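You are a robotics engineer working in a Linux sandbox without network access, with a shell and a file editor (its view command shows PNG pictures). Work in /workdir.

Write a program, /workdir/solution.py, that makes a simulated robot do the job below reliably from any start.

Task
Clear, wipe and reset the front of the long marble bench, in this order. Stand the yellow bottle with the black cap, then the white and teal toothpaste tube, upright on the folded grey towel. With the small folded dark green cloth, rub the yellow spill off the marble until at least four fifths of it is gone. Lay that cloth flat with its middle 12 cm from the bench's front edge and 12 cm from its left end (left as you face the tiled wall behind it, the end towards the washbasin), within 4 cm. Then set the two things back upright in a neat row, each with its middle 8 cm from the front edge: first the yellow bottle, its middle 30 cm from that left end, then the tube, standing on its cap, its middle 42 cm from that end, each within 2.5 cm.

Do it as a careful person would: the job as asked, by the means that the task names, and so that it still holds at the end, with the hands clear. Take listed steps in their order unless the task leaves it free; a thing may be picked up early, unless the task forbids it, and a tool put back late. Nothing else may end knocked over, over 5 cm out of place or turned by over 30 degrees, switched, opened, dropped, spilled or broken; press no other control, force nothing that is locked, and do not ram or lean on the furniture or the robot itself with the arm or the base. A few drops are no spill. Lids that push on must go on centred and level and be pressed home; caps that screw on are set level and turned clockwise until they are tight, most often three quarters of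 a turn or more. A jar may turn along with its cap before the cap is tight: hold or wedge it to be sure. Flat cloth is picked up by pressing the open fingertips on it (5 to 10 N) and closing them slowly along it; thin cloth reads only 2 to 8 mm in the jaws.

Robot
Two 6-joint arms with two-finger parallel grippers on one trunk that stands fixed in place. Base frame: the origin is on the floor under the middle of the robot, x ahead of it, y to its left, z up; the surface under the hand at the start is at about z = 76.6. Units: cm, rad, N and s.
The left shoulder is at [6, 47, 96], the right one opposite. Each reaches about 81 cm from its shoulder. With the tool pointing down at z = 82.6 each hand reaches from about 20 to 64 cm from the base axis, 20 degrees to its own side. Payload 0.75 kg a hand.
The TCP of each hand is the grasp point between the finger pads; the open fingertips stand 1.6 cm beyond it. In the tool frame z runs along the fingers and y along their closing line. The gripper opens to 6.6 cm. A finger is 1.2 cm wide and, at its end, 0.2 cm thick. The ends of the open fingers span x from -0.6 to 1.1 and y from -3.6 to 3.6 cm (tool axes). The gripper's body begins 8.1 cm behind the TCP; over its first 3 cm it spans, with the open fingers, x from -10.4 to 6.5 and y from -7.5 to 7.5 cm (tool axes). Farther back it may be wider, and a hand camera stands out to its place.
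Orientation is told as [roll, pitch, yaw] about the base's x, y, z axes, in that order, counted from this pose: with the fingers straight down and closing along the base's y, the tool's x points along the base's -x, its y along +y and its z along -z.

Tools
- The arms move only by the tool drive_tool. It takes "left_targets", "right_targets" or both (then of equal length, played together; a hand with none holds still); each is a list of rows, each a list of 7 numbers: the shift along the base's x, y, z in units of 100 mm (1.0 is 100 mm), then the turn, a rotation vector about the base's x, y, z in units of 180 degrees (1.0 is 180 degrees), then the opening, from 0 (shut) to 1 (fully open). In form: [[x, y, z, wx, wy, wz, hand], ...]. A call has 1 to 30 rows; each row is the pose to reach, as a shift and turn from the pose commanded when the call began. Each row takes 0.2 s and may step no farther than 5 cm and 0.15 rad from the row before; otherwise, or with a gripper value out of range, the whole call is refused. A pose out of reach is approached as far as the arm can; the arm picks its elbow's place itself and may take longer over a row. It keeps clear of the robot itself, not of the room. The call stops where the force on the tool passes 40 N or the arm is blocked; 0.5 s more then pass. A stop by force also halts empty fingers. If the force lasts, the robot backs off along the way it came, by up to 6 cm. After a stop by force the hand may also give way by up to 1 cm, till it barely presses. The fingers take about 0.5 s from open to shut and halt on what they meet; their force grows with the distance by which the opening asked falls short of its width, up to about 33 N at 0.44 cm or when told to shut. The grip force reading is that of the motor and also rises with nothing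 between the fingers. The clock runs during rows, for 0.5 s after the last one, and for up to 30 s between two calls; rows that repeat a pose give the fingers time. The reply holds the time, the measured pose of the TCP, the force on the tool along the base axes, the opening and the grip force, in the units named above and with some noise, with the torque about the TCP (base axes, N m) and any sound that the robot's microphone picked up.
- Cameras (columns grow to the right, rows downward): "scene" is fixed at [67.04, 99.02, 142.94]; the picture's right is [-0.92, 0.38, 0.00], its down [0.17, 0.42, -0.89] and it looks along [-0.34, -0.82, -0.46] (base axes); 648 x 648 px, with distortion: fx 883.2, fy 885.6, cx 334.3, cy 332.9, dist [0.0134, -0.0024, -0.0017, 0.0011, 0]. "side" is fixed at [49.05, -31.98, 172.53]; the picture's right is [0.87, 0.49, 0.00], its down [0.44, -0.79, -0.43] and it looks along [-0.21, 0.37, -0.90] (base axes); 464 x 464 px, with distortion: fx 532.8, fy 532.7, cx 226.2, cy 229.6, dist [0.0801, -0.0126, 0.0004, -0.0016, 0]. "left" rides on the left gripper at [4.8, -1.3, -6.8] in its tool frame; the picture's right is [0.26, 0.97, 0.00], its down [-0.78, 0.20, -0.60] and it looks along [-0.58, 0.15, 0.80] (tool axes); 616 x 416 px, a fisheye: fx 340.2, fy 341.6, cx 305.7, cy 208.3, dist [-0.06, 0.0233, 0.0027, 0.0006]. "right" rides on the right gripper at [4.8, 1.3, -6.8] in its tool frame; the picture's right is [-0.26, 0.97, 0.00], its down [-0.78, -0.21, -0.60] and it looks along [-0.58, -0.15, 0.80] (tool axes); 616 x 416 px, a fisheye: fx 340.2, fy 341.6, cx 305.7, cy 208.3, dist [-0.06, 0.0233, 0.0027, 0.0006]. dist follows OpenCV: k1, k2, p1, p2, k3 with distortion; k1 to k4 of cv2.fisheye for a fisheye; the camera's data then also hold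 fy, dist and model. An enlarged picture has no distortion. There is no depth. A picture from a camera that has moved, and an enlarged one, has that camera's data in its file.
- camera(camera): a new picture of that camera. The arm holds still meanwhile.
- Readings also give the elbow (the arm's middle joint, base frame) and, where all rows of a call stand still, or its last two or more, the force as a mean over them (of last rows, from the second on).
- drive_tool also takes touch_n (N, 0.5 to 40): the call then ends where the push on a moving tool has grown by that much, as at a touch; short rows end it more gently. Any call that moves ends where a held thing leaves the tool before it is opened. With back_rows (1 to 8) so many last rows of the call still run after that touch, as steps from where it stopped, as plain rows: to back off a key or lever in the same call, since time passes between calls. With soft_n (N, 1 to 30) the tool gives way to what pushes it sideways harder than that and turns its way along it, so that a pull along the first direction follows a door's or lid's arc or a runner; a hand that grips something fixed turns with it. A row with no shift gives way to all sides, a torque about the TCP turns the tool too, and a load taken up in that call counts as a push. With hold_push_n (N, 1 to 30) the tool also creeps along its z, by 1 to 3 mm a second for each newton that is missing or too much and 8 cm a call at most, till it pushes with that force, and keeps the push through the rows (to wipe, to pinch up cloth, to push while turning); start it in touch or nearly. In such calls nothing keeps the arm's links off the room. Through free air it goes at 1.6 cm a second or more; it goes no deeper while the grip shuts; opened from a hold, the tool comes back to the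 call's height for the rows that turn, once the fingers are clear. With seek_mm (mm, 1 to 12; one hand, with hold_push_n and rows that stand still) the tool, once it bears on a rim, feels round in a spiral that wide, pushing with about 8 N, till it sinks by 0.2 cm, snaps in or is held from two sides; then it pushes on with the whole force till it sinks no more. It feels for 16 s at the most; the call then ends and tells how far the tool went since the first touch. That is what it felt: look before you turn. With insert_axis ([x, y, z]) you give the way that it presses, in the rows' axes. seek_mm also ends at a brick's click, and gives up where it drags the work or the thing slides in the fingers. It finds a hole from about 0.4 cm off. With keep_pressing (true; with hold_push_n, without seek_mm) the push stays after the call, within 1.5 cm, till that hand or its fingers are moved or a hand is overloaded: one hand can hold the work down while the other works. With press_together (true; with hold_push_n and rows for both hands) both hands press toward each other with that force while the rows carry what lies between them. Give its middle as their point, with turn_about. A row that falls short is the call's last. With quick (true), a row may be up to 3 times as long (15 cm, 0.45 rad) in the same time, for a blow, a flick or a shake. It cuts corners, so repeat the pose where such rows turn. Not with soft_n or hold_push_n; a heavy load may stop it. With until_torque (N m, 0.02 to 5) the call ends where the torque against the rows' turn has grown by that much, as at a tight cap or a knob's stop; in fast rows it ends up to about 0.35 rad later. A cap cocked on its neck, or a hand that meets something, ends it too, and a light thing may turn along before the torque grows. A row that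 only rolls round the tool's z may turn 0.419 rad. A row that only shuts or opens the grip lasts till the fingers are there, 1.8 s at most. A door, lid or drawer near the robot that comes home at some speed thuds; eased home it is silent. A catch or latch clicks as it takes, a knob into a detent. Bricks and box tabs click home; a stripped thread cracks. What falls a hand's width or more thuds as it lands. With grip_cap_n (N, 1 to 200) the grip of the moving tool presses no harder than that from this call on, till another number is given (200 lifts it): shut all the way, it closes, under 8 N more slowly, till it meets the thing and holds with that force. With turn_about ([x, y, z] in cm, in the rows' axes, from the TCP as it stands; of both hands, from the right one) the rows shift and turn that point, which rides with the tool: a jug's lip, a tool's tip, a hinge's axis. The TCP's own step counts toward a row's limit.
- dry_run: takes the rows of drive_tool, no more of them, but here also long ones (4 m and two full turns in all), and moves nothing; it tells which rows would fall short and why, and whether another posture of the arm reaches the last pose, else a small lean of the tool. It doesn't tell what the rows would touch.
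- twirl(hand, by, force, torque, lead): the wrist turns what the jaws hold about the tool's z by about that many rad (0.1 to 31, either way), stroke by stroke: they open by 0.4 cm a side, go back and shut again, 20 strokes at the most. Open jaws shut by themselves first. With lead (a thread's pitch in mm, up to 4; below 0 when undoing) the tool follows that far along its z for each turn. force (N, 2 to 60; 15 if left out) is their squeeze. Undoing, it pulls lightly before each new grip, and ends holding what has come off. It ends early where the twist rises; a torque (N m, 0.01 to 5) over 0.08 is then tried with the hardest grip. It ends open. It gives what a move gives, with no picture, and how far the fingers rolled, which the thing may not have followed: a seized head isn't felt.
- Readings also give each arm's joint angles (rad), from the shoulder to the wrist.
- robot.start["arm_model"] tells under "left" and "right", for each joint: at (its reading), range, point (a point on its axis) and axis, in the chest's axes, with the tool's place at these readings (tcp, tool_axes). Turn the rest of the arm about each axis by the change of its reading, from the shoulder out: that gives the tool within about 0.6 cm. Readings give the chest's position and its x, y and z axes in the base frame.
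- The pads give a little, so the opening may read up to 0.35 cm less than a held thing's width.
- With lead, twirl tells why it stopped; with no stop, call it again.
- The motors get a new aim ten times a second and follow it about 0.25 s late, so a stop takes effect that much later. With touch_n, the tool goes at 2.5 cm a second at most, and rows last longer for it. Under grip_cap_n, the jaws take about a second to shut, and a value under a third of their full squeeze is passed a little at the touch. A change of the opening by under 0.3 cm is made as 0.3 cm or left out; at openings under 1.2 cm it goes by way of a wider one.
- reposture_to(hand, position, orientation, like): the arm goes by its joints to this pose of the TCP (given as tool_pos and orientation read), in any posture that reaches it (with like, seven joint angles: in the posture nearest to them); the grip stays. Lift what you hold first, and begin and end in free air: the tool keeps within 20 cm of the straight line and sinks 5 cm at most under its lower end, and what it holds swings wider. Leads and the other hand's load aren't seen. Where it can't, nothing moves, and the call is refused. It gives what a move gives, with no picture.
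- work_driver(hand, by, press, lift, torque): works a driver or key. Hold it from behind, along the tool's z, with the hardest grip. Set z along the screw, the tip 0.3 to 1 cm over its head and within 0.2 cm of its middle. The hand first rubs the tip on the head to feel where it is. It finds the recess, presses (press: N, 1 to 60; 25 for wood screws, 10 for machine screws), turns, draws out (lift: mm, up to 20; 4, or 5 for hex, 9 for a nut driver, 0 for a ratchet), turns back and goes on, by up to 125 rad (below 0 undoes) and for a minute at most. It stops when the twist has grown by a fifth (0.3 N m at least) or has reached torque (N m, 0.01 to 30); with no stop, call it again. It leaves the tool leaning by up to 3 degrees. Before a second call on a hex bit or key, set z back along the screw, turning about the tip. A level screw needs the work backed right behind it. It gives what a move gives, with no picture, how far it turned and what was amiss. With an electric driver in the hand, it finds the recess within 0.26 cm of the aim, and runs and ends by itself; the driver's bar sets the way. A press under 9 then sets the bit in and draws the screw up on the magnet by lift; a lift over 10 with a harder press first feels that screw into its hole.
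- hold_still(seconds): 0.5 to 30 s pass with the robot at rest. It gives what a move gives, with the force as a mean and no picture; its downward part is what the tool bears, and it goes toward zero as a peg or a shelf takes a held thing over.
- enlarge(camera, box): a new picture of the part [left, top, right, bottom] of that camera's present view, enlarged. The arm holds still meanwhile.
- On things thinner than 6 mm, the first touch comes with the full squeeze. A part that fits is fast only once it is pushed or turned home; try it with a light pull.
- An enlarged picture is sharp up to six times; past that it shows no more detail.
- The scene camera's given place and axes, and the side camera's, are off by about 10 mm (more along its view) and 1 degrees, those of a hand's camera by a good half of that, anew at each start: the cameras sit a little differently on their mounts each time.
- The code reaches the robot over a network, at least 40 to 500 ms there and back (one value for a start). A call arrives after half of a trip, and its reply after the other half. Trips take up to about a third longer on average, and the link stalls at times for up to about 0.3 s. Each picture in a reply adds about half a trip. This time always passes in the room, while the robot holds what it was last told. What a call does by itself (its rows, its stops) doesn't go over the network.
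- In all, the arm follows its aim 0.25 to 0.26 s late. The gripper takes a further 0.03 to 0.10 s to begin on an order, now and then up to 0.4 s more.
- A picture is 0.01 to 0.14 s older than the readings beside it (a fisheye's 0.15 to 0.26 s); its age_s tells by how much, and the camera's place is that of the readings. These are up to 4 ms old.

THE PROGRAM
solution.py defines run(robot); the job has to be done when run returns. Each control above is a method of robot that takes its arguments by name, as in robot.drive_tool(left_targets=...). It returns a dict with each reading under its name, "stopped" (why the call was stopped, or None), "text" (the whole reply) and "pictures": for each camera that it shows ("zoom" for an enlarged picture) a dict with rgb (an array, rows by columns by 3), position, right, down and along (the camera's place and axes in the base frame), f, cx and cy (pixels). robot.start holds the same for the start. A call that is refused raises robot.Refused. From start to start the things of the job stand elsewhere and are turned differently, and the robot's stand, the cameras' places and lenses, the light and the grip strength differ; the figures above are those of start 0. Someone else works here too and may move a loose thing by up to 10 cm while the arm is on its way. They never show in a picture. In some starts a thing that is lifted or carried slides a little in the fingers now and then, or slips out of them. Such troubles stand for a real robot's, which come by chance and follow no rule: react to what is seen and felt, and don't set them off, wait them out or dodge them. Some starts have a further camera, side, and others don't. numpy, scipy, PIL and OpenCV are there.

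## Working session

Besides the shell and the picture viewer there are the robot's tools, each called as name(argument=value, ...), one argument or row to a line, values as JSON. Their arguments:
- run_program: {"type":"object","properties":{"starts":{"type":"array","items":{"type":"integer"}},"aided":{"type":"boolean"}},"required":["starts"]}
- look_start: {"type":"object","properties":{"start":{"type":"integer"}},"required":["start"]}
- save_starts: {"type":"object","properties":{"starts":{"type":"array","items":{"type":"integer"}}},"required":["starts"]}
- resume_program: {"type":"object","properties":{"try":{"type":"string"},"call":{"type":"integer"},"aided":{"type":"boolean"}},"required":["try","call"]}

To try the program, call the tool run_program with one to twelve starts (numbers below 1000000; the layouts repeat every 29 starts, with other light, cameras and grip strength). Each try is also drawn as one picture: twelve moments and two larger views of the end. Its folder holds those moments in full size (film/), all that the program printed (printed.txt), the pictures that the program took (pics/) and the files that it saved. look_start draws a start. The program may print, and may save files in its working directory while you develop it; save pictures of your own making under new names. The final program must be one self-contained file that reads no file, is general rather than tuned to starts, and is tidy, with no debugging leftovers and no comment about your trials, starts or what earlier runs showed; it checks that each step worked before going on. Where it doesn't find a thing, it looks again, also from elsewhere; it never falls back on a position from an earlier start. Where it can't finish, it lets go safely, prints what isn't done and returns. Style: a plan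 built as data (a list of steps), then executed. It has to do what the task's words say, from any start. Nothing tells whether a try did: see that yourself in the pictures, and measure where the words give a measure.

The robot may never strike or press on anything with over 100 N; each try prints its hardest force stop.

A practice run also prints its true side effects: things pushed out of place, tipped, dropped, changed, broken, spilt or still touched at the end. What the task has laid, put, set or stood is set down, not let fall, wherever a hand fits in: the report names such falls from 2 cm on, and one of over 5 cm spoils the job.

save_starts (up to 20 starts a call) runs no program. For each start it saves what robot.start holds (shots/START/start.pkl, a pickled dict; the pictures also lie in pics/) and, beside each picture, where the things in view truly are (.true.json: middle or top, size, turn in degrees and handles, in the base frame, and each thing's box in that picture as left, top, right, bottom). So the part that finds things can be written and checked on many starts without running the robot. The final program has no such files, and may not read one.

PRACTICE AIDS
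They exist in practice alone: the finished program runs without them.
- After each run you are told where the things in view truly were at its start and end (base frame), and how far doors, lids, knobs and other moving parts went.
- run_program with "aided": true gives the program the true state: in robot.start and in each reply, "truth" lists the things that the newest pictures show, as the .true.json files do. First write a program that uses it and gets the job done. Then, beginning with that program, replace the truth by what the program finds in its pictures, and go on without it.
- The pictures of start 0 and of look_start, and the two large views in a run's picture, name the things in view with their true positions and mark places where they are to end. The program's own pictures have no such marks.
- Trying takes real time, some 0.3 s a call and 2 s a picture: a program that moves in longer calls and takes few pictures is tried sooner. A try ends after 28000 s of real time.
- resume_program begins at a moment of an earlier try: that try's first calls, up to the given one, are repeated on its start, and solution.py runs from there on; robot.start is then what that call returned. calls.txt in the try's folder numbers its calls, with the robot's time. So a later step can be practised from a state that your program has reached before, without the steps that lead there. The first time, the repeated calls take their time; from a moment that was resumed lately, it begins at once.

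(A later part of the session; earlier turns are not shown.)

```bash
cd /workdir && cat src/e_job.py src/z_dbg.py build.sh
```

```text
# ----------------------------------------------------------------- the job

SURVEY = {      # x, y, z, heading, lean
    "right": [(28, -32, 112, 0.0, -0.17), (30, -30, 102, 0.9, 0.17), (32, -14, 102, 0.9, 0.52),
              (32, -2, 103, 1.2, 0.35), (36, -15, 106, 1.9, 0.0), (30, -12, 108, -0.3, 0.0),
              (42, -25, 103, 1.2, -0.17), (26, -20, 102, 0.3, 0.35), (30, -18, 110, 0.9, -0.17),
              (28, -38, 108, 0.5, 0.0)],
    "left": [(26, 30, 112, 0.0, -0.17), (30, 24, 103, -0.9, 0.17), (32, 14, 102, -0.9, 0.52),
             (32, 2, 103, -1.2, 0.35), (38, 24, 106, -1.9, 0.0), (30, 10, 108, 0.3, 0.0),
             (42, 25, 103, -1.2, -0.17), (26, 20, 102, -0.3, 0.35), (30, 18, 110, -0.9, -0.17),
             (28, 36, 108, -0.5, 0.0)]}
OVERVIEW = {"right": [(26, -28, 112, 0.0, -0.1), (28, -22, 108, 0.7, 0.0), (28, -8, 108, 0.7, 0.0)],
            "left": [(26, 28, 112, 0.0, -0.1), (28, 22, 108, -0.7, 0.0), (28, 8, 108, -0.7, 0.0)]}
SURE = 0.33         # the least score of a sighting that is believed
PRESS = 1.5         # how far the soft arm is sent beyond the cloth's top, in cm


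class Job:
    """The steps of the job, and what is known of the bench."""

    def __init__(self, robot):
        self.rig = Rig(robot)
        self.views = [View(robot.start["pictures"][hand], self.rig.arms[hand], self.rig.joints(hand))
                      for hand in HANDS]
        self.corner, self.scene = None, {}
        self.spill, self.spill_area = np.zeros((0, 3)), None

    # Looking

    def tour(self, poses):
        views = []
        for hand in poses:
            self.rig.make_way_for(hand)
            for pose in np.array(poses[hand], float):
                self.rig.travel(hand, pose)
                views.append(self.rig.look(hand))
        return views

    def look_at(self, points):
        """Views of some points by both hands, each from two sides."""
        return self.tour({hand: [plan_look(arm, points, [PARK[OTHER[hand]]], swing) for swing in (-0.45, 0.45)]
                          for hand, arm in self.rig.arms.items()})

    def recognise(self, thing, views):
        where = (find_tall if isinstance(thing, Tall) else find_flat)(thing, views)
        told(self, thing, where, "found")  #DBG
        if where.score > SURE:
            self.scene[thing] = where
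        return where.score > SURE

    def locate(self, thing):
        """Find a thing anew: where it was last seen, or else anywhere on the bench."""
        views = []
        if thing in self.scene:
            views = self.look_at(outline(thing, self.scene[thing]))
            if self.recognise(thing, views):
                return views
        views += self.tour(OVERVIEW)
        if not self.recognise(thing, views):
            raise Trouble(f"the {thing.name} is nowhere to be seen")
        return views

    def confirm(self, thing):
        """Whether both hands' cameras show a standing thing where it is thought to be; mends small errors."""
        known = self.scene[thing]
        spread = [0.5, 0.5, 0, 0, 0, 0 if thing.is_round else 0.3]
        where = refine(thing, known.pose(thing), spread, [self.rig.look(hand) for hand in HANDS])
        told(self, thing, where, "confirm")  #DBG
        if where.score < SURE or apart(where.foot, known.foot) > 1.8:
            return False
        self.scene[thing] = where
        return True

    def others(self, thing):
        return {other: where for other, where in self.scene.items() if other is not thing}

    def on_bench(self, depth, from_end):
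        return self.corner.point(depth, -from_end, 0)

    def free_marble(self):
        """The cells of the grid on the front of the bench that nothing covers."""
        return ((inset(self.corner, GRID) > 1.0) & (self.corner.local(GRID)[..., 0] < 28)
                & (self.corner.local(GRID)[..., 1] > -58) & (gap(self.scene, GRID) > 1.5))

    def survey(self):
        """Calibrate the arms, then find the bench's corner and all things."""
        self.views += self.tour(SURVEY)
        miss, shared = calibrate(self.rig.arms, self.views)
        note("calibration", miss, shared)  #DBG
        if miss > 0.008 or shared < 300:
            raise Trouble("the hands' views do not agree")
        for arm in self.rig.arms.values():
            mask_fingers(arm, self.views)
        self.corner = find_corner(self.views)
        told(self, None, self.corner, "corner")  #DBG
        if self.corner.score < SURE:
            raise Trouble("the bench's corner is not seen")
        for thing in THINGS:
            if not self.recognise(thing, self.views):
                self.locate(thing)
        self.spill = GRID[find_yellow(self.views, self.free_marble())[0]]

    # Moving the tall things

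    def plan_leg(self, thing, goal):
        """The hand, pick and put that bring a thing to its goal, or to where the other hand can go on."""
        where, others = self.scene[thing], self.others(thing)
        yaw = None if thing.is_round else where.yaw
        picks = {hand: rate_grips(arm, where.foot, others, yaw) for hand, arm in self.rig.arms.items()}
        legs = [(hand, *pair_grips(picks[hand], rate_grips(arm, goal, others)))
                for hand, arm in self.rig.arms.items()]
        if max(leg[-1] for leg in legs) < 0.6:
            spots = GRID[::10, ::10].reshape(-1, 3)
            room = np.minimum(gap(others, spots) - thing.radius, inset(self.corner, spots) - 2.5)
            if len(self.spill):
                room = np.minimum(room, apart(spots[:, None], self.spill[::7]).min(1) - thing.radius + 2.0)
            usable = (room > 2.5) & (self.corner.local(spots)[:, 0] < 26) & (np.abs(spots[:, 1]) < 25)
            spots, room = spots[usable], room[usable].clip(max=4.0)
            rated = {hand: rate_grips(arm, spots, others) for hand, arm in self.rig.arms.items()}
            for hand in HANDS:
                onward = rate_grips(self.rig.arms[OTHER[hand]], goal, others)[1].max(-1)
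                onward = np.minimum(rated[OTHER[hand]][1].max(-1), onward).max(-1)
                for grips, merits, spot, space, rest in zip(*rated[hand], spots, room, onward):
                    pick, put, merit = pair_grips(picks[hand], (grips, merits))
                    way = apart(spot, where.foot) + apart(spot, goal)
                    legs.append((hand, pick, put, min(merit, rest, 2.0) * space / 4 * np.exp(-way / 100)))
        legs = [(hand, pick, put, *plan_carry(self.rig.arms[hand], thing, pick, put, others, self.corner), merit)
                for hand, pick, put, merit in sorted(legs, key=lambda leg: -leg[-1])[:12] if merit > 0]
        legs = [leg for leg in legs if leg[3] is not None]
        if not legs:
            raise Trouble(f"no hand can bring the {thing.name} to its place")
        leg = max(legs, key=lambda leg: leg[4] + 3 * np.log(leg[5]))
        note("leg", thing.name, leg[0], leg[1], leg[2], np.array(leg[4:]))  #DBG
        return leg[:4]

    def pick_up(self, hand, thing, pick):
        """Look again from just above, go in along the fingers and grip. Returns the pose of the grip."""
        self.rig.travel(hand, stand_off(pick))
        self.rig.follow(hand, [drawn_back(pick, 10.0)], 1.5)
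        if not self.confirm(thing):
            raise Trouble(f"the {thing.name} is not where it was")
        pick = hand_pose(self.scene[thing].foot + GRIP * UP, *pick[3:])
        self.rig.follow(hand, [drawn_back(pick, 7.0), pick], 1.2, stretch=3)
        self.rig.settle(hand, pick)
        self.rig.grip(hand, thing.grip_force)
        self.check_hold(hand, thing)
        return self.rig.pose(hand)

    def check_hold(self, hand, thing):
        held(self, hand, thing)  #DBG
        if not thing.grip_widths[0] < self.rig.width(hand) < thing.grip_widths[1]:
            raise Trouble(f"the {thing.name} is not in the fingers")

    def set_down(self, hand, thing, put):
        self.rig.settle(hand, shifted(put, 1.2 * UP), 0.4)
        self.check_hold(hand, thing)
        self.rig.lower_to_touch(hand, put[2])
        held(self, hand, thing)  #DBG
        pose, edgewise = self.rig.pose(hand), self.rig.width(hand) > 3.6
        self.scene[thing] = Sighting(at_height(pose, put[2] - GRIP), turn((pose[3] + edgewise * np.pi / 2) * UP))
        self.rig.release(hand)
        self.rig.withdraw(hand)
        if not self.confirm(thing):
            raise Trouble(f"the {thing.name} does not stand where it was put")

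    def carry(self, thing, goal):
        """One leg of a thing's way to its goal."""
        if self.scene[thing].tilt > 0.5:
            raise Trouble(f"the {thing.name} lies on its side")
        hand, pick, put, path = self.plan_leg(thing, goal)
        ends = np.array([end[:3] + (z - GRIP) * UP for end in (pick, put) for z in (0, 8, thing.height)])
        watch = plan_look(self.rig.arms[OTHER[hand]], ends, path)
        if apart(self.rig.pose(hand), watch) < 26:
            self.rig.make_way_for(OTHER[hand])
        self.rig.travel(OTHER[hand], watch)
        pick = self.pick_up(hand, thing, pick)
        self.rig.look(hand)  #DBG
        path[0, :2] = pick[:2]
        self.rig.follow(hand, [shifted(path[0], 0.8 * UP)], 1.0)
        self.rig.settle(hand, path[0], 1.0)
        self.check_hold(hand, thing)
        self.rig.follow(hand, path[1:], 1.6, stretch=6)
        self.rig.look(hand); self.rig.look(OTHER[hand])  #DBG
        self.check_hold(hand, thing)
        self.rig.follow(hand, [shifted(put, 1.2 * UP)], 1.0)
        self.set_down(hand, thing, put)

    def stands_on_towel(self, thing):
        where = self.scene[thing]
        return (where.tilt < 0.2 and where.foot[2] > TOP + TOWEL.height - 1.0
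                and side_gap(TOWEL, self.scene[TOWEL], where.foot) < -2.5)

    def towel_spot(self, thing):
        """One half of the towel: the free one, or for the first thing the farther one."""
        towel = self.scene[TOWEL]
        halves = [towel.point(x, 0, TOWEL.height) for x in (-5.5, 5.5)]
        other = self.scene[TUBE if thing is BOTTLE else BOTTLE]
        return max(halves, key=lambda spot: apart(spot, other.foot))

    def stand_on_towel(self, thing):
        for _ in range(3):
            if not self.stands_on_towel(thing):
                self.carry(thing, self.towel_spot(thing))
        if not self.stands_on_towel(thing):
            raise Trouble(f"the {thing.name} is not on the towel")

    def stands_at(self, thing, goal, within):
        where = self.scene[thing]
        return where.tilt < 0.2 and np.linalg.norm(where.foot - goal) < within

    def stand_in_row(self, thing, depth, from_end):
        goal = self.on_bench(depth, from_end)
        for _ in range(3):
            if not self.stands_at(thing, goal, 1.5):
                self.carry(thing, goal)
        if not self.stands_at(thing, goal, 2.0):
            raise Trouble(f"the {thing.name} is not at its place")

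    # Working with the cloth

    def cloth_room(self, middles):
        """How far the cloth keeps from other things and the edges with its middle at these places."""
        cloth = self.scene[CLOTH]
        points = middles[..., None, :] + outline(CLOTH, cloth) - cloth.foot
        return np.minimum(gap(self.others(CLOTH), points), inset(self.corner, points) + 1.0).min(-1)

    def slide_cloth(self, stops):
        """Press the open fingertips on the cloth and slide it so that its middle passes these stops."""
        cloth, others = self.scene[CLOTH], self.others(CLOTH)
        first = max(detours(cloth.foot, stops[0]),
                    key=lambda way: self.cloth_room(way).clip(max=2.0).sum() - 2.1 * len(way))
        middles = np.vstack([first, filled_in(stops)[1:]])
        options = []
        for hand, arm in self.rig.arms.items():
            toward = along(arm.heading_to(cloth.foot))
            for off_middle in (0.0, 2.0, 4.0):
                for swing in np.arange(-0.9, 1.0, 0.3):
                    tips = middles + CLOTH.height * UP - off_middle * toward
                    poses = pressing_poses(arm, tips, arm.heading_to(cloth.foot) + swing)
                    way = np.vstack([drawn_back(poses[0], 10.0), poses, drawn_back(poses[-1], 10.0)])
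                    tall = {thing: where for thing, where in others.items() if isinstance(thing, Tall)}
                    merit = min(arm.slack(way).min().clip(max=1.0) * 3, hand_gap(tall, way).min() - 1.0, 3.0)
                    options.append((merit * np.exp(-0.2 * off_middle - 0.2 * swing ** 2), hand, poses))
        merit, hand, poses = max(options, key=lambda option: option[0])
        note("slide", hand, round(merit, 2), poses[0], np.array(stops)[:, :2].round(1).tolist())  #DBG
        if merit <= 0:
            raise Trouble("no hand can slide the cloth there")
        self.rig.make_way_for(hand)
        self.rig.travel(hand, stand_off(poses[0]))
        view = self.rig.look(hand)  #DBG
        above = shifted(poses[0], 0.8 * UP)
        self.rig.follow(hand, [drawn_back(above, 4.0), above], 1.5)
        self.rig.settle(hand, above, 0.4)
        pressed = shifted(poses, -PRESS * UP)
        self.rig.follow(hand, [self.rig.pose(hand), pressed[0]], 0.6, blind=True)
        note("pressed", self.rig.pose(hand) - poses[0], self.rig.reading[hand + "_wrist_force"])  #DBG
        self.rig.follow(hand, pressed, 2.0, blind=True)
        note("slid", self.rig.pose(hand) - poses[-1], self.rig.reading[hand + "_wrist_force"])  #DBG
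        self.rig.follow(hand, [pressed[-1], shifted(poses[-1], 5.0 * UP)], 1.2, blind=True)
        self.rig.withdraw(hand)
        self.scene[CLOTH] = Sighting(middles[-1], cloth.axes)

    def measure_spill(self, views):
        stained, unseen = find_yellow(views, self.free_marble())
        self.spill = GRID[stained]
        note("spill", len(self.spill) * CELL ** 2, self.spill.mean(0) if len(self.spill) else 0, unseen.sum() * CELL ** 2)  #DBG
        return len(self.spill) * CELL ** 2

    def wipe(self):
        """Rub to and fro along the bench, well past the spill, since the cloth's edge pushes some ahead."""
        if self.spill_area is None:
            views = self.look_at(np.vstack([outline(CLOTH, self.scene[CLOTH]), self.spill[::60]]))
            if not self.recognise(CLOTH, views):
                self.locate(CLOTH)
            self.spill_area = self.measure_spill(views)
            if self.spill_area < 10:
                self.spill_area = None
                raise Trouble("the spill is not seen")
        for _ in range(3):
            depth, side, _ = self.corner.local(self.spill.mean(0))
            stops = []
            for deeper, leftward in ((0, 0), (0, 14), (-3, 14), (-3, -9), (1, -9), (1, 14), (-1, -9), (-1, 18)):
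                way = filled_in([self.corner.point(max(depth, 12), side, 0),
                                 self.corner.point(max(depth + deeper, 9), min(side + leftward, -12), 0)], 0.5)
                stops.append(way[max(np.cumprod(self.cloth_room(way) > 2.0).sum() - 1, 0)])
            self.slide_cloth(stops)
            views = self.look_at(np.vstack([outline(CLOTH, self.scene[CLOTH]), filled_in(stops, 8.0)]))
            if not self.recognise(CLOTH, views):
                self.locate(CLOTH)
            if self.measure_spill(views) < 0.08 * self.spill_area:
                return
        if len(self.spill) * CELL ** 2 > 0.2 * self.spill_area:
            raise Trouble("too much of the spill is left")

    def lay_cloth(self, depth, from_end):
        goal = self.on_bench(depth, from_end)
        for _ in range(3):
            if apart(self.scene[CLOTH].foot, goal) > 1.8:
                self.slide_cloth([goal])
                self.locate(CLOTH)
        if apart(self.scene[CLOTH].foot, goal) > 3.0:
            raise Trouble("the cloth is not at its place")

    # Ending a step

    def let_go(self):
        """Set down what a hand still holds, and take both hands out of the way."""
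        for hand in HANDS:
            if self.rig.opening[hand] < 1.0:
                self.rig.release(hand)
            self.rig.withdraw(hand)

    def park(self):
        for hand in HANDS:
            self.rig.travel(hand, PARK[hand])

    def recover(self):
        self.let_go()
        if self.corner is not None:
            views = self.tour(OVERVIEW)
            for thing in THINGS:
                if not self.recognise(thing, views):
                    self.locate(thing)


PLAN = [
    ("survey the bench", Job.survey, ()),
    ("stand the bottle on the towel", Job.stand_on_towel, (BOTTLE,)),
    ("stand the tube on the towel", Job.stand_on_towel, (TUBE,)),
    ("rub the spill off", Job.wipe, ()),
    ("lay the cloth at the left end", Job.lay_cloth, (12, 12)),
    ("set the bottle back", Job.stand_in_row, (BOTTLE, 8, 30)),
    ("set the tube back", Job.stand_in_row, (TUBE, 8, 42)),
    ("take the hands away", Job.park, ()),
]
ATTEMPTS = 3


def run(robot):
    job = Job(robot)
    for index, (name, action, arguments) in enumerate(PLAN):
        note("=====", name)  #DBG
        for attempt in range(ATTEMPTS):
            try:
                if attempt:
                    job.recover()
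                action(job, *arguments)
                break
            except Trouble as trouble:
                print(f"{name}: {trouble}")
        else:
            job.let_go()
            print("Not done:", "; ".join(step[0] for step in PLAN[index:]))
            return
    print("The job is done.")


import pickle, builtins, traceback, time
np.set_printoptions(precision=2, suppress=True, linewidth=190)
NAMES = {'bottle': 'hand wash bottle', 'tube': 'toothpaste tube', 'towel': 'folded hand towel', 'cloth': 'folded cleaning cloth'}
_out = open('out.txt', 'w')
class Log:
    def __init__(s, robot):
        s._r = robot; s.log = [('start', {}, robot.start)]; s.start = robot.start; s.Refused = robot.Refused; s.T = {}; s.t = 0; s.upd(robot.start)
    def upd(s, o):
        s.t = o.get('t', s.t)
        for t in o.get('truth', []): s.T[t['name']] = (len(s.log) - 1, t)
    def __getattr__(s, name):
        f = getattr(s._r, name)
        def g(**k):
            out = f(**k); s.log.append((name, k, out)); s.upd(out)
            odd = [l for l in out.get('text', '').split('\n') if l and not l.startswith(('t:', 'left_', 'right_', 'chest', 'stops so far', 'left joints', 'right joints')) and name == 'drive_tool']
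            if odd: note('   TEXT', odd)
            return out
        return g
def note(*a): builtins.print(f'[{len(LOG.log)-1} {LOG.t:.0f}s]', *a, file=_out); _out.flush()
def print(*a): note('PRINT', *a); builtins.print(*a)
def told(job, thing, where, tag):
    i, t = LOG.T.get(NAMES[thing.name] if thing else 'front of the bench', (0, None)); s = ''
    if t and thing:
        mid = where.point(0, 0, t['size'][2] / 2); s = f"| truth@{i} err {mid - t['centre']} yaw {t['yaw']} tilt {t['tilt']}"
    elif t: s = f"| err {where.foot[:2] - np.array(t['top'][:2]) - [-13, 67]}"
    note(tag, thing.name if thing else '', where.foot, f'yaw {np.degrees(where.yaw):.0f} tilt {np.degrees(where.tilt):.0f} s {where.score:.2f}', s)
def held(job, hand, thing):
    i, t = LOG.T.get(NAMES[thing.name], (0, None)); p = job.rig.pose(hand); s = ''
    if t:
        d = np.array(t['centre']) - p[:3]; s = f"| truth@{i} fwd/side/up {np.array([d @ along(p[3]), d @ along(p[3] + np.pi / 2), d[2]])} tilt {t['tilt']} foot {t['foot_top_z'][0]}"
    note('held', thing.name, hand, p, 'w', job.rig.width(hand), s)
_run, _Job = run, Job.__init__
def _init(self, robot):
    global JOB
    JOB = self; _Job(self, robot)
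Job.__init__ = _init
def run(robot):
    global LOG
    LOG = Log(robot); t0 = time.time()
    try: _run(LOG)
    except Exception: note(traceback.format_exc()); raise
    finally:
        note('real', time.time() - t0, 'cpu', time.process_time())
        pickle.dump(LOG.log, open('log.pkl', 'wb')); pickle.dump({'errors': {h: a.errors for h, a in JOB.rig.arms.items()}}, open('extra.pkl', 'wb'))
#!/bin/bash
cd /workdir
if [ "$1" = final ]; then cat src/[a-m]_*.py | grep -v '#DBG' > solution.py; else cat src/[a-m]_*.py src/z_dbg.py > solution.py; fi
python -m py_compile solution.py && wc -l solution.py
```

run_program(
  starts=[1,2],
  aided=true,
)

```text
start 1: the program ran to its end; ended at 515 s after 263 calls; force stops 1, the hardest at 40 N; side effects: none; picture: runs/011_start1/film.png
truly, at the start (base frame, cm): hand wash bottle middle [43.0, 22.0, 85.0], turned 0.0 degrees; folded hand towel middle [37.9, -22.5, 79.3], turned -108.0 degrees; toothpaste tube middle [43.0, 4.0, 84.8], turned 0.0 degrees; folded cleaning cloth middle [56.0, 4.0, 77.6], turned 0.0 degrees; front of the bench top [41.0, -25.0, 76.6], turned 0.0 degrees; bottle cap middle [43.0, 22.0, 93.0], turned 0.0 degrees; bar of soap middle [63.0, 33.0, 79.0], turned -90.0 degrees; soap dish middle [63.0, 33.0, 77.8], turned -90.0 degrees; top left drawer middle [50.1, 18.4, 62.8], slid to 0.0 (shut 0.0, open 42.0)
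truly, at the end (base frame, cm): hand wash bottle middle [36.0, 12.0, 85.0], turned 11.0 degrees; folded hand towel middle [37.9, -22.5, 79.3], turned -108.0 degrees; toothpaste tube middle [35.9, -0.1, 84.8], turned 55.0 degrees; folded cleaning cloth middle [40.7, 29.4, 77.6], turned 8.0 degrees; bottle cap middle [36.0, 12.0, 93.0], turned 11.0 degrees
truly, parts that move: top left drawer slides from 0 (shut) to 420 (open) mm: 0 at the start, 0 to 0 on the way, 0 at the end; top centre drawer slides from 0 (shut) to 420 (open) mm: 0 at the start, 0 to 0 on the way, 0 at the end; spray bottle trigger turns from 0 (shut) to 20 (open) degrees: -0 at the start, -0 to -0 on the way, -0 at the end; middle left drawer slides from 0 (shut) to 420 (open) mm: 0 at the start, 0 to 0 on the way, 0 at the end
rub the spill off: the left hand meets too much force
The job is done.

start 2: the program ran to its end; ended at 513 s after 268 calls; force stops 0; side effects: none; picture: runs/011_start2/film.png
truly, at the start (base frame, cm): hand wash bottle middle [37.4, 18.1, 85.0], turned -112.0 degrees; folded hand towel middle [35.2, -26.8, 79.3], turned -138.0 degrees; toothpaste tube middle [36.1, -2.7, 84.8], turned -143.0 degrees; folded cleaning cloth middle [50.3, -2.7, 77.6], turned 180.0 degrees; front of the bench top [36.0, -30.0, 76.6], turned 0.0 degrees; bottle cap middle [37.4, 18.1, 93.0], turned -112.0 degrees; bar of soap middle [58.0, 28.0, 79.0], turned -90.0 degrees; soap dish middle [58.0, 28.0, 77.8], turned -90.0 degrees
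truly, at the end (base frame, cm): hand wash bottle middle [31.4, 8.2, 85.0], turned -168.0 degrees; folded hand towel middle [35.2, -26.8, 79.3], turned -138.0 degrees; toothpaste tube middle [31.1, -4.9, 84.8], turned -124.0 degrees; folded cleaning cloth middle [35.0, 25.1, 77.6], turned -159.0 degrees; front of the bench top [36.0, -30.0, 76.6], turned 0.0 degrees; bottle cap middle [31.4, 8.2, 93.0], turned -168.0 degrees
truly, parts that move: top centre drawer slides from 0 (shut) to 420 (open) mm: 0 at the start, 0 to 0 on the way, 0 at the end; top left drawer slides from 0 (shut) to 420 (open) mm: 0 at the start, 0 to 0 on the way, 0 at the end; soap pump slides from 0 (shut) to 13 (open) mm: -0 at the start, -0 to -0 on the way, -0 at the end; spray bottle trigger turns from 0 (shut) to 20 (open) degrees: -0 at the start, -0 to -0 on the way, -0 at the end
The job is done.
```

```bash
cd /workdir && cat runs/011_start1/out.txt | cut -c1-230
```

```text
[0 0s] ===== survey the bench
[42 78s] calibration 0.002510535218002329 3864
[42 78s] corner  [28.4 41.8 76.6] yaw 0 tilt 0 s 0.91 | err [ 0.4 -0.2]
[42 78s] found bottle [43.36 21.9  76.6 ] yaw 0 tilt 0 s 0.73 | truth@42 err [ 0.36 -0.1   0.  ] yaw 0.0 tilt 0
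[42 78s] found tube [43.33  3.97 76.6 ] yaw 0 tilt 0 s 0.73 | truth@42 err [ 0.33 -0.03  0.05] yaw 0.0 tilt 0
[42 78s] found towel [ 38.4 -22.6  76.6] yaw 75 tilt 0 s 0.62 | truth@42 err [ 0.5  -0.1   0.05] yaw -108.0 tilt 0
[42 78s] found cloth [56.   4.2 76.6] yaw 0 tilt 0 s 0.84 | truth@42 err [0.  0.2 0. ] yaw 0.0 tilt 0
[42 78s] ===== stand the bottle on the towel
[42 78s] leg bottle left [43.36 21.9  87.5  -0.59  0.44] [34.   10.   87.5  -0.92  0.44] [2.89 0.9 ]
[47 115s] confirm bottle [43.48 21.87 76.6 ] yaw 0 tilt 0 s 0.67 | truth@47 err [ 0.48 -0.13  0.  ] yaw 0.0 tilt 0
[51 123s] held bottle left [43.74 21.93 87.5  -0.58  0.44] w 4.65 | truth@51 fwd/side/up [-0.54 -0.16 -2.5 ] tilt 1 foot 76.6
[54 126s] held bottle left [43.68 21.9  90.6  -0.59  0.43] w 4.65 | truth@54 fwd/side/up [-0.51 -0.1  -2.5 ] tilt 1 foot 79.7
[58 130s] held bottle left [34.05  9.91 91.48 -0.92  0.46] w 4.65 | truth@58 fwd/side/up [-0.36 -0.17 -2.48] tilt 3 foot 80.4
[60 133s] held bottle left [33.96  9.95 88.67 -0.93  0.44] w 4.65 | truth@60 fwd/side/up [-0.47 -0.22 -2.47] tilt 2 foot 77.7
[61 134s]    down 0.85 -0.32 [1.1, -2.2, 3.5]
[62 136s]    down 0.32 -0.53 [0.4, -2.8, 5.1]
[63 137s]    down 0.01 -0.32 [1.4, -2.7, 7.2]
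[64 138s]    down -0.02 -0.03 [0.7, -1.4, 9.5]
[64 138s] held bottle left [34.13  9.71 87.48 -0.93  0.46] w 4.65 | truth@64 fwd/side/up [-0.48 -0.17 -2.48] tilt 0 foot 76.6
[69 144s] confirm bottle [34.07  9.83 76.6 ] yaw 37 tilt 0 s 0.70 | truth@69 err [ 0.47 -0.07  0.  ] yaw -19.0 tilt 0
[69 144s] leg bottle right [34.07  9.83 87.5   0.72  0.61] [ 36.98 -27.91  93.     0.29   0.61] [1.81 2.73]
[74 153s] confirm bottle [33.97  9.81 76.6 ] yaw 37 tilt 0 s 0.72 | truth@74 err [ 0.37 -0.09  0.  ] yaw -19.0 tilt 0
[79 161s] held bottle right [34.12  9.91 87.48  0.72  0.61] w 4.65 | truth@79 fwd/side/up [-0.4   0.33 -2.48] tilt 0 foot 76.6
[82 165s] held bottle right [34.21  9.86 89.86  0.72  0.6 ] w 4.67 | truth@82 fwd/side/up [-0.43  0.29 -2.46] tilt 1 foot 79.0
[89 175s] held bottle right [ 36.99 -27.93  96.39   0.29   0.61] w 4.67 | truth@89 fwd/side/up [-0.62  0.33 -2.49] tilt 1 foot 85.5
[91 179s] held bottle right [ 36.93 -27.95  94.05   0.29   0.61] w 4.67 | truth@91 fwd/side/up [-0.58  0.23 -2.45] tilt 0 foot 83.1
[92 180s]    down 0.75 -0.3 [-0.2, 0.8, 4.6]
[93 181s]    down 0.11 -0.64 [0.6, 1.1, 4.5]
[94 183s]    down -0.0 -0.12 [2.2, 2.1, 8.1]
[94 183s] held bottle right [ 37.09 -27.79  93.     0.3    0.62] w 4.67 | truth@94 fwd/side/up [-0.57  0.17 -2.5 ] tilt 0 foot 82.1
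[99 189s] confirm bottle [ 36.77 -27.91  82.1 ] yaw 107 tilt 0 s 0.71 | truth@99 err [ 0.37 -0.11 -0.  ] yaw -44.0 tilt 0
[99 189s] ===== stand the tube on the towel
[99 189s] leg tube right [43.33  3.97 87.5   0.42  0.61] [ 39.82 -17.29  93.    -0.46   0.61] [2.64 2.24]
[104 198s] confirm tube [43.37  3.98 76.6 ] yaw 0 tilt 0 s 0.59 | truth@104 err [ 0.37 -0.02  0.05] yaw 0.0 tilt 0
[108 207s] held tube right [43.41  3.97 87.57  0.42  0.62] w 2.08 | truth@108 fwd/side/up [-0.27  0.15 -2.67] tilt 0 foot 76.6
[111 211s] held tube right [43.4   4.15 90.24  0.42  0.61] w 2.05 | truth@111 fwd/side/up [-0.21  0.26 -2.74] tilt 1 foot 79.3
[117 218s] held tube right [ 39.9  -17.38  96.24  -0.46   0.62] w 2.05 | truth@117 fwd/side/up [-0.26 -0.15 -2.64] tilt 1 foot 85.3
[121 224s] held tube right [ 39.82 -17.4   94.18  -0.46   0.61] w 2.05 | truth@121 fwd/side/up [-0.33 -0.05 -2.68] tilt 1 foot 83.2
[122 225s]    down 0.96 -0.22 [-1.7, -3.0, 1.5]
[123 226s]    down 0.61 -0.36 [1.0, 2.4, 4.0]
[124 227s]    down 0.09 -0.52 [0.6, 1.7, 3.2]
[125 229s]    down 0.1 0.01 [3.6, 6.1, 12.5]
[125 229s] held tube right [ 40.12 -17.1   93.1   -0.45   0.63] w 2.05 | truth@125 fwd/side/up [-0.38 -0.18 -2.7 ] tilt 2 foot 82.1
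[130 235s] confirm tube [ 39.79 -17.21  82.1 ] yaw -30 tilt 0 s 0.58 | truth@130 err [ 0.39 -0.01 -0.05] yaw -30.0 tilt 0
[130 235s] ===== rub the spill off
[140 258s] found cloth [56.   4.2 76.6] yaw 0 tilt 0 s 0.87 | truth@140 err [0.  0.2 0. ] yaw 0.0 tilt 0
[140 258s] spill 70.36000000000001 [42.32 13.15 76.6 ] 19.600000000000005
[140 258s] slide left 2.95 [55.73  4.32 80.46 -0.41  0.72] [[42.3, 13.1], [42.3, 27.1], [39.3, 27.1], [39.3, 4.1], [43.3, 4.1], [43.3, 27.1], [41.3, 4.1], [41.3, 29.8]]
[145 276s] pressed [ 0.3  -0.51 -0.04 -0.01  0.02] [-11.3, 11.3, 12.4]
[146 283s]    TEXT ['stopped in row 30 (left hand): the force on the tool passed its limit at 40 N (the readings are from after the stop); the commanded pose is now the measured one']
[146 283s] PRINT rub the spill off: the left hand meets too much force
[162 311s] found bottle [ 36.92 -27.91  82.1 ] yaw 0 tilt 0 s 0.71 | truth@162 err [ 0.52 -0.11 -0.  ] yaw -44.0 tilt 0
[162 311s] found tube [ 39.7  -17.19  82.1 ] yaw 152 tilt 0 s 0.61 | truth@162 err [ 0.3   0.01 -0.05] yaw -30.0 tilt 0
[162 311s] found towel [ 38.2 -22.2  76.6] yaw 70 tilt 0 s 0.54 | truth@162 err [0.3  0.3  0.05] yaw -108.0 tilt 0
[162 311s] found cloth [42.  13.2 76.6] yaw 15 tilt 0 s 0.88 | truth@162 err [0.2 0.  0. ] yaw 13.0 tilt 0
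[162 311s] slide left 3.0 [42.73 12.52 80.2  -0.75  0.  ] [[42.3, 13.1], [42.3, 27.1], [39.3, 27.1], [39.3, 4.1], [43.3, 4.1], [43.3, 27.1], [41.3, 4.1], [41.3, 29.8]]
[166 327s] pressed [ 0.34 -0.2  -0.03 -0.    0.03] [3.8, -3.6, 19.8]
[169 342s] slid [ 0.55 -1.16  0.    0.    0.04] [7.7, -10.2, 21.6]
[181 366s] found cloth [41.6 27.2 76.6] yaw 5 tilt 0 s 0.87 | truth@181 err [0. 0. 0.] yaw 6.0 tilt 0
[181 366s] spill 0.8400000000000002 [33.  12.  76.6] 18.320000000000004
[181 366s] ===== lay the cloth at the left end
[181 366s] slide left 3.0 [42.47 26.71 80.2  -0.51  0.  ] [[40.4, 29.8]]
[187 384s] pressed [ 0.47 -0.23 -0.01  0.01  0.03] [-0.6, -1.4, 24.7]
[188 386s] slid [ 1.   -1.32  0.   -0.01  0.06] [12.6, -12.8, 21.9]
[200 409s] found cloth [40.8 29.4 76.6] yaw 10 tilt 0 s 0.88 | truth@200 err [0.1 0.  0. ] yaw 8.0 tilt 0
[200 409s] ===== set the bottle back
[200 409s] leg bottle right [ 36.92 -27.91  93.     0.16   0.7 ] [36.4  11.8  87.5   1.09  0.7 ] [-0.26  2.51]
[205 420s] confirm bottle [ 36.78 -27.85  82.1 ] yaw 0 tilt 0 s 0.63 | truth@205 err [ 0.38 -0.05 -0.  ] yaw -44.0 tilt 0
[210 429s] held bottle right [ 37.08 -27.75  93.15   0.15   0.7 ] w 4.58 | truth@210 fwd/side/up [-0.57  0.14 -2.55] tilt 0 foot 82.2
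[212 431s] held bottle right [ 36.83 -27.7   95.6    0.17   0.67] w 4.58 | truth@212 fwd/side/up [-0.52  0.09 -2.5 ] tilt 1 foot 84.6
[220 443s] held bottle right [36.48 11.75 90.3   1.09  0.7 ] w 4.58 | truth@220 fwd/side/up [-0.18  0.45 -2.5 ] tilt 1 foot 79.3
[222 446s] held bottle right [36.25 11.88 88.62  1.1   0.7 ] w 4.58 | truth@222 fwd/side/up [-0.09  0.46 -2.52] tilt 1 foot 77.7
[223 447s]    down 0.69 -0.43 [1.4, 3.9, 3.4]
[224 449s]    down 0.3 -0.39 [0.6, 3.4, 3.4]
[225 450s]    down 0.14 -0.16 [-6.6, -12.4, 2.3]
[226 451s]    down 0.16 0.01 [-6.2, -8.7, 6.3]
[226 451s] held bottle right [36.47 11.98 87.66  1.09  0.72] w 4.58 | truth@226 fwd/side/up [-0.2   0.42 -2.66] tilt 0 foot 76.6
[231 458s] confirm bottle [36.29 11.96 76.6 ] yaw 153 tilt 0 s 0.71 | truth@231 err [ 0.29 -0.04  0.  ] yaw 11.0 tilt 0
[231 458s] ===== set the tube back
[231 458s] leg tube right [ 39.7  -17.19  93.    -0.32   0.44] [36.4  -0.2  87.5   1.    0.44] [2.81 2.41]
[237 470s] confirm tube [ 39.79 -17.18  82.1 ] yaw 150 tilt 0 s 0.58 | truth@237 err [ 0.39  0.02 -0.05] yaw -30.0 tilt 0
[241 480s] held tube right [ 39.85 -17.39  92.74  -0.33   0.44] w 2.12 | truth@241 fwd/side/up [-0.45 -0.06 -2.34] tilt 0 foot 82.1
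[243 482s] held tube right [ 39.78 -17.53  95.08  -0.33   0.43] w 2.12 | truth@243 fwd/side/up [-0.47 -0.13 -2.38] tilt 2 foot 84.4
[250 492s] held tube right [36.32 -0.37 90.23  1.    0.43] w 2.12 | truth@250 fwd/side/up [-0.17  0.39 -2.43] tilt 1 foot 79.5
[252 495s] held tube right [36.28 -0.24 88.45  1.    0.43] w 2.12 | truth@252 fwd/side/up [-0.09  0.4  -2.35] tilt 0 foot 77.8
[253 496s]    down 0.76 -0.19 [3.2, 2.5, 4.8]
[254 498s]    down 0.2 -0.56 [2.8, 0.9, 4.7]
[255 499s]    down -0.3 -0.5 [-0.1, -0.3, 4.8]
[256 501s]    down -0.27 0.03 [4.9, 8.8, 11.5]
[256 501s] held tube right [36.42  0.09 87.23  0.99  0.45] w 2.1 | truth@256 fwd/side/up [-0.14  0.41 -2.33] tilt 2 foot 76.6
[261 507s] confirm tube [36.23 -0.13 76.6 ] yaw 56 tilt 0 s 0.49 | truth@261 err [ 0.33 -0.03  0.05] yaw 55.0 tilt 0
[261 507s] ===== take the hands away
[263 514s] PRINT The job is done.
[263 514s] real 714.6329550743103 cpu 71.144825066
```

View /workdir/runs/011_start1/film.png

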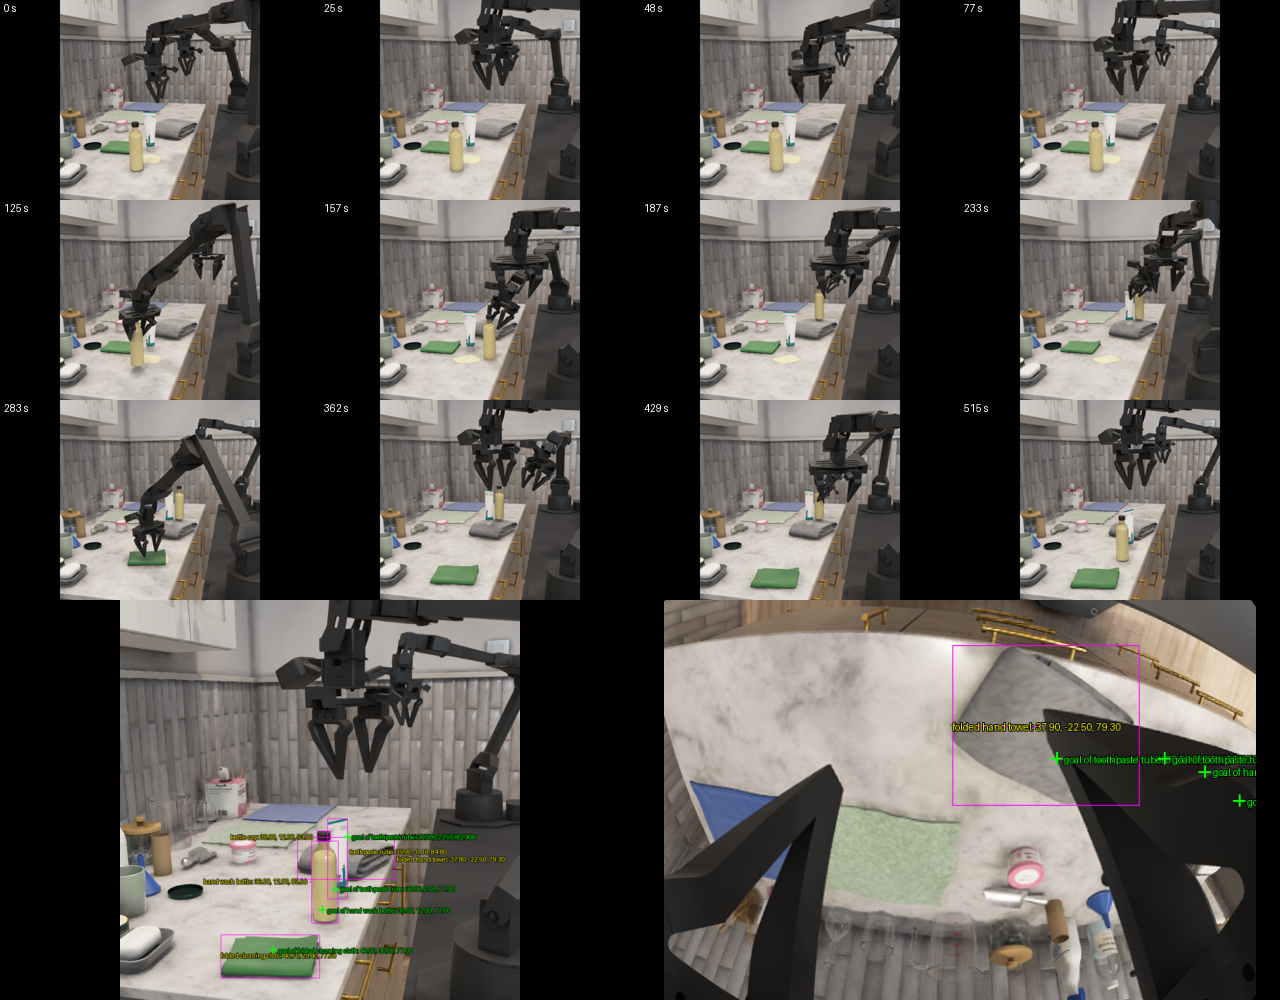

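```bash
cd /workdir && cat runs/011_start2/out.txt | grep -v "down" | cut -c1-200
```

```text
[0 0s] ===== survey the bench
[42 74s] calibration 0.0026838206535522084 3830
[42 74s] corner  [23.4 37.  76.6] yaw 0 tilt 0 s 0.86 | err [0.4 0. ]
[42 74s] found bottle [37.88 17.96 76.6 ] yaw 0 tilt 0 s 0.71 | truth@42 err [ 0.48 -0.14  0.  ] yaw -112.0 tilt 0
[42 74s] found tube [36.46 -2.92 76.6 ] yaw 37 tilt 0 s 0.56 | truth@42 err [ 0.36 -0.22  0.05] yaw -143.0 tilt 0
[42 74s] found towel [ 35.6 -27.2  76.6] yaw 40 tilt 0 s 0.64 | truth@42 err [ 0.4  -0.4   0.05] yaw -138.0 tilt 0
[42 74s] found cloth [50.6 -3.  76.6] yaw 0 tilt 0 s 0.87 | truth@42 err [ 0.3 -0.3  0. ] yaw 180.0 tilt 0
[42 74s] ===== stand the bottle on the towel
[42 74s] leg bottle left [37.88 17.96 87.5  -0.74  0.44] [30.   16.   87.5  -1.04  0.44] [3.18 1.16]
[47 112s] confirm bottle [37.75 17.95 76.6 ] yaw 0 tilt 0 s 0.61 | truth@47 err [ 0.35 -0.15  0.  ] yaw -112.0 tilt 0
[52 120s] held bottle left [37.98 17.76 87.6  -0.74  0.45] w 4.55 | truth@52 fwd/side/up [-0.66 -0.14 -2.6 ] tilt 0 foot 76.6
[54 122s] held bottle left [37.69 17.93 89.62 -0.74  0.4 ] w 4.55 | truth@54 fwd/side/up [-0.83 -0.12 -2.62] tilt 1 foot 78.5
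[57 124s] held bottle left [30.52 15.95 91.29 -1.04  0.45] w 4.55 | truth@57 fwd/side/up [-0.56 -0.27 -2.69] tilt 2 foot 80.1
[59 127s] held bottle left [29.82 16.12 88.51 -1.04  0.43] w 4.55 | truth@59 fwd/side/up [-0.59 -0.26 -2.61] tilt 1 foot 77.4
[62 130s] held bottle left [30.01 15.68 87.7  -1.04  0.45] w 4.55 | truth@62 fwd/side/up [-0.62 -0.23 -2.7 ] tilt 1 foot 76.6
[67 135s] confirm bottle [29.99 16.04 76.6 ] yaw 31 tilt 0 s 0.67 | truth@67 err [ 0.49 -0.16  0.  ] yaw -130.0 tilt 0
[67 135s] leg bottle right [29.99 16.04 87.5   1.21  0.7 ] [ 31.39 -30.74  93.    -0.08   0.7 ] [1.12 2.19]
[72 144s] confirm bottle [29.87 16.03 76.6 ] yaw 31 tilt 0 s 0.68 | truth@72 err [ 0.37 -0.17  0.  ] yaw -130.0 tilt 0
[77 152s] held bottle right [29.89 16.15 87.46  1.21  0.7 ] w 4.55 | truth@77 fwd/side/up [-0.12  0.47 -2.46] tilt 1 foot 76.6
[80 156s] held bottle right [29.92 16.15 89.79  1.21  0.68] w 4.55 | truth@80 fwd/side/up [-0.14  0.51 -2.39] tilt 1 foot 79.0
[91 173s] held bottle right [ 31.48 -30.9   96.26  -0.08   0.7 ] w 4.52 | truth@91 fwd/side/up [-0.29  0.18 -2.56] tilt 2 foot 85.2
[93 176s] held bottle right [ 31.33 -30.79  93.96  -0.08   0.7 ] w 4.52 | truth@93 fwd/side/up [-0.33  0.06 -2.56] tilt 1 foot 82.9
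[96 180s] held bottle right [ 31.47 -30.72  93.06  -0.08   0.71] w 4.52 | truth@96 fwd/side/up [-0.28  0.1  -2.56] tilt 1 foot 82.1
[101 186s] confirm bottle [ 31.14 -30.78  82.1 ] yaw 86 tilt 0 s 0.65 | truth@101 err [-0.06 -0.08 -0.  ] yaw 159.0 tilt 0
[101 186s] ===== stand the tube on the towel
[101 186s] leg tube right [36.46 -2.92 87.5   0.57  0.7 ] [ 39.81 -23.66  93.    -0.97   0.7 ] [2.66 1.76]
[106 195s] confirm tube [36.36 -2.98 76.6 ] yaw 34 tilt 0 s 0.58 | truth@106 err [ 0.26 -0.28  0.05] yaw -143.0 tilt 0
[110 204s] held tube right [36.38 -2.97 87.62  0.57  0.7 ] w 1.98 | truth@110 fwd/side/up [-0.06  0.24 -2.72] tilt 1 foot 76.6
[113 207s] held tube right [36.47 -2.94 90.4   0.57  0.7 ] w 1.98 | truth@113 fwd/side/up [-0.01  0.29 -2.7 ] tilt 2 foot 79.3
[120 217s] held tube right [ 39.69 -23.58  96.07  -0.97   0.7 ] w 1.98 | truth@120 fwd/side/up [-0.03 -0.09 -2.67] tilt 3 foot 85.0
[122 220s] held tube right [ 39.91 -23.68  94.18  -0.97   0.7 ] w 1.98 | truth@122 fwd/side/up [-0.13 -0.04 -2.68] tilt 2 foot 83.1
[125 224s] held tube right [ 40.05 -23.83  93.09  -0.97   0.7 ] w 1.98 | truth@125 fwd/side/up [-0.11 -0.11 -2.69] tilt 1 foot 82.1
[130 230s] confirm tube [ 40.17 -24.03  82.1 ] yaw -52 tilt 0 s 0.41 | truth@130 err [ 0.17 -0.13 -0.05] yaw 129.0 tilt 0
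[130 230s] ===== rub the spill off
[140 251s] found cloth [50.4 -3.  76.6] yaw 0 tilt 0 s 0.87 | truth@140 err [ 0.1 -0.3  0. ] yaw 180.0 tilt 0
[140 251s] spill 67.16000000000001 [37.38  7.97 76.6 ] 0.12000000000000002
[140 251s] slide left 2.95 [50.12 -2.83 80.46 -0.54  0.73] [[37.4, 8.0], [37.4, 22.0], [34.4, 22.0], [34.4, -1.0], [38.4, -1.0], [38.4, 22.0], [36.4, -1.0], [36.4, 25.0]]
[146 269s] pressed [ 0.38 -0.25 -0.27 -0.01  0.02] [-10.2, 12.4, 11.1]
[149 287s] slid [ 0.59 -1.04 -0.06 -0.01  0.03] [7.2, -11.0, 10.6]
[161 311s] found cloth [39.6 26.  76.6] yaw 20 tilt 0 s 0.88 | truth@161 err [ 0.4 -0.5  0. ] yaw -158.0 tilt 0
[161 311s] spill 5.440000000000001 [29.41  7.29 76.6 ] 6.160000000000001
[161 311s] slide left 3.0 [40.45 25.47 80.2  -0.56  0.  ] [[33.7, 7.3], [33.4, 16.5], [33.4, 16.5], [33.5, 1.6], [33.5, 1.6], [33.4, 16.5], [33.5, 1.6], [33.5, 18.6]]
[166 327s] pressed [ 0.44 -0.34 -0.12 -0.01  0.03] [-7.1, 5.1, 27.9]
[168 339s] slid [ 0.38 -1.53 -0.02 -0.02  0.05] [5.7, -15.0, 22.6]
[180 363s] found cloth [35.6 21.  76.6] yaw 20 tilt 0 s 0.88 | truth@180 err [ 0.4 -0.5  0. ] yaw -160.0 tilt 0
[180 363s] spill 0.0 0 0.0
[180 363s] ===== lay the cloth at the left end
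[180 363s] slide left 3.0 [36.35 20.34 80.2  -0.72  0.  ] [[35.4, 25.0]]
[186 381s] pressed [ 0.23 -0.23 -0.13 -0.01  0.02] [-4.2, 4.7, 26.5]
[187 382s] slid [ 0.75 -1.14 -0.05 -0.01  0.05] [7.9, -11.8, 23.7]
[199 405s] found cloth [35.4 24.8 76.6] yaw 20 tilt 0 s 0.88 | truth@199 err [ 0.4 -0.3  0. ] yaw -159.0 tilt 0
[199 405s] ===== set the bottle back
[199 405s] leg bottle right [ 31.14 -30.78  93.     0.57   0.35] [31.4   7.   87.5   1.13  0.35] [1.99 2.97]
[204 417s] confirm bottle [ 31.38 -30.89  82.1 ] yaw 86 tilt 0 s 0.72 | truth@204 err [ 0.18 -0.19 -0.  ] yaw 159.0 tilt 0
[209 425s] held bottle right [ 31.35 -30.86  92.96   0.58   0.35] w 4.65 | truth@209 fwd/side/up [ 0.05  0.17 -2.46] tilt 0 foot 82.1
[212 428s] held bottle right [ 31.41 -30.84  96.1    0.57   0.35] w 4.62 | truth@212 fwd/side/up [ 0.13  0.21 -2.5 ] tilt 4 foot 85.0
[219 438s] held bottle right [31.45  7.04 90.28  1.13  0.35] w 4.62 | truth@219 fwd/side/up [ 0.18  0.47 -2.28] tilt 4 foot 79.4
[223 443s] held bottle right [31.23  6.94 88.45  1.13  0.34] w 4.62 | truth@223 fwd/side/up [ 0.19  0.46 -2.35] tilt 4 foot 77.5
[229 450s] held bottle right [31.42  7.47 87.37  1.13  0.38] w 4.62 | truth@229 fwd/side/up [ 0.29  0.38 -2.27] tilt 3 foot 76.5
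[234 456s] confirm bottle [31.79  7.97 76.6 ] yaw 155 tilt 0 s 0.72 | truth@234 err [ 0.39 -0.23  0.  ] yaw -168.0 tilt 0
[234 456s] ===== set the tube back
[234 456s] leg tube right [ 40.17 -24.03  93.    -0.72   0.44] [31.4  -5.   87.5   1.03  0.44] [2.66 2.19]
[240 468s] confirm tube [ 40.1  -24.01  82.1 ] yaw -66 tilt 0 s 0.45 | truth@240 err [ 0.1  -0.11 -0.05] yaw 129.0 tilt 0
[245 478s] held tube right [ 40.12 -24.18  92.73  -0.72   0.44] w 2.08 | truth@245 fwd/side/up [-0.34  0.06 -2.33] tilt 0 foot 82.1
[248 481s] held tube right [ 40.25 -24.01  96.37  -0.71   0.44] w 2.08 | truth@248 fwd/side/up [-0.41 -0.07 -2.47] tilt 0 foot 85.6
[255 491s] held tube right [31.15 -5.3  89.96  1.03  0.42] w 2.08 | truth@255 fwd/side/up [-0.23  0.39 -2.46] tilt 1 foot 79.2
[257 494s] held tube right [31.41 -4.83 88.84  1.02  0.44] w 2.08 | truth@257 fwd/side/up [-0.14  0.28 -2.44] tilt 0 foot 78.1
[261 500s] held tube right [31.5  -4.62 87.38  1.02  0.46] w 2.08 | truth@261 fwd/side/up [-0.14  0.27 -2.48] tilt 2 foot 76.5
[266 506s] confirm tube [31.55 -5.26 76.6 ] yaw 57 tilt 0 s 0.48 | truth@266 err [ 0.45 -0.36  0.05] yaw -124.0 tilt 0
[266 506s] ===== take the hands away
[268 513s] PRINT The job is done.
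[268 513s] real 730.9169149398804 cpu 66.839656208
```

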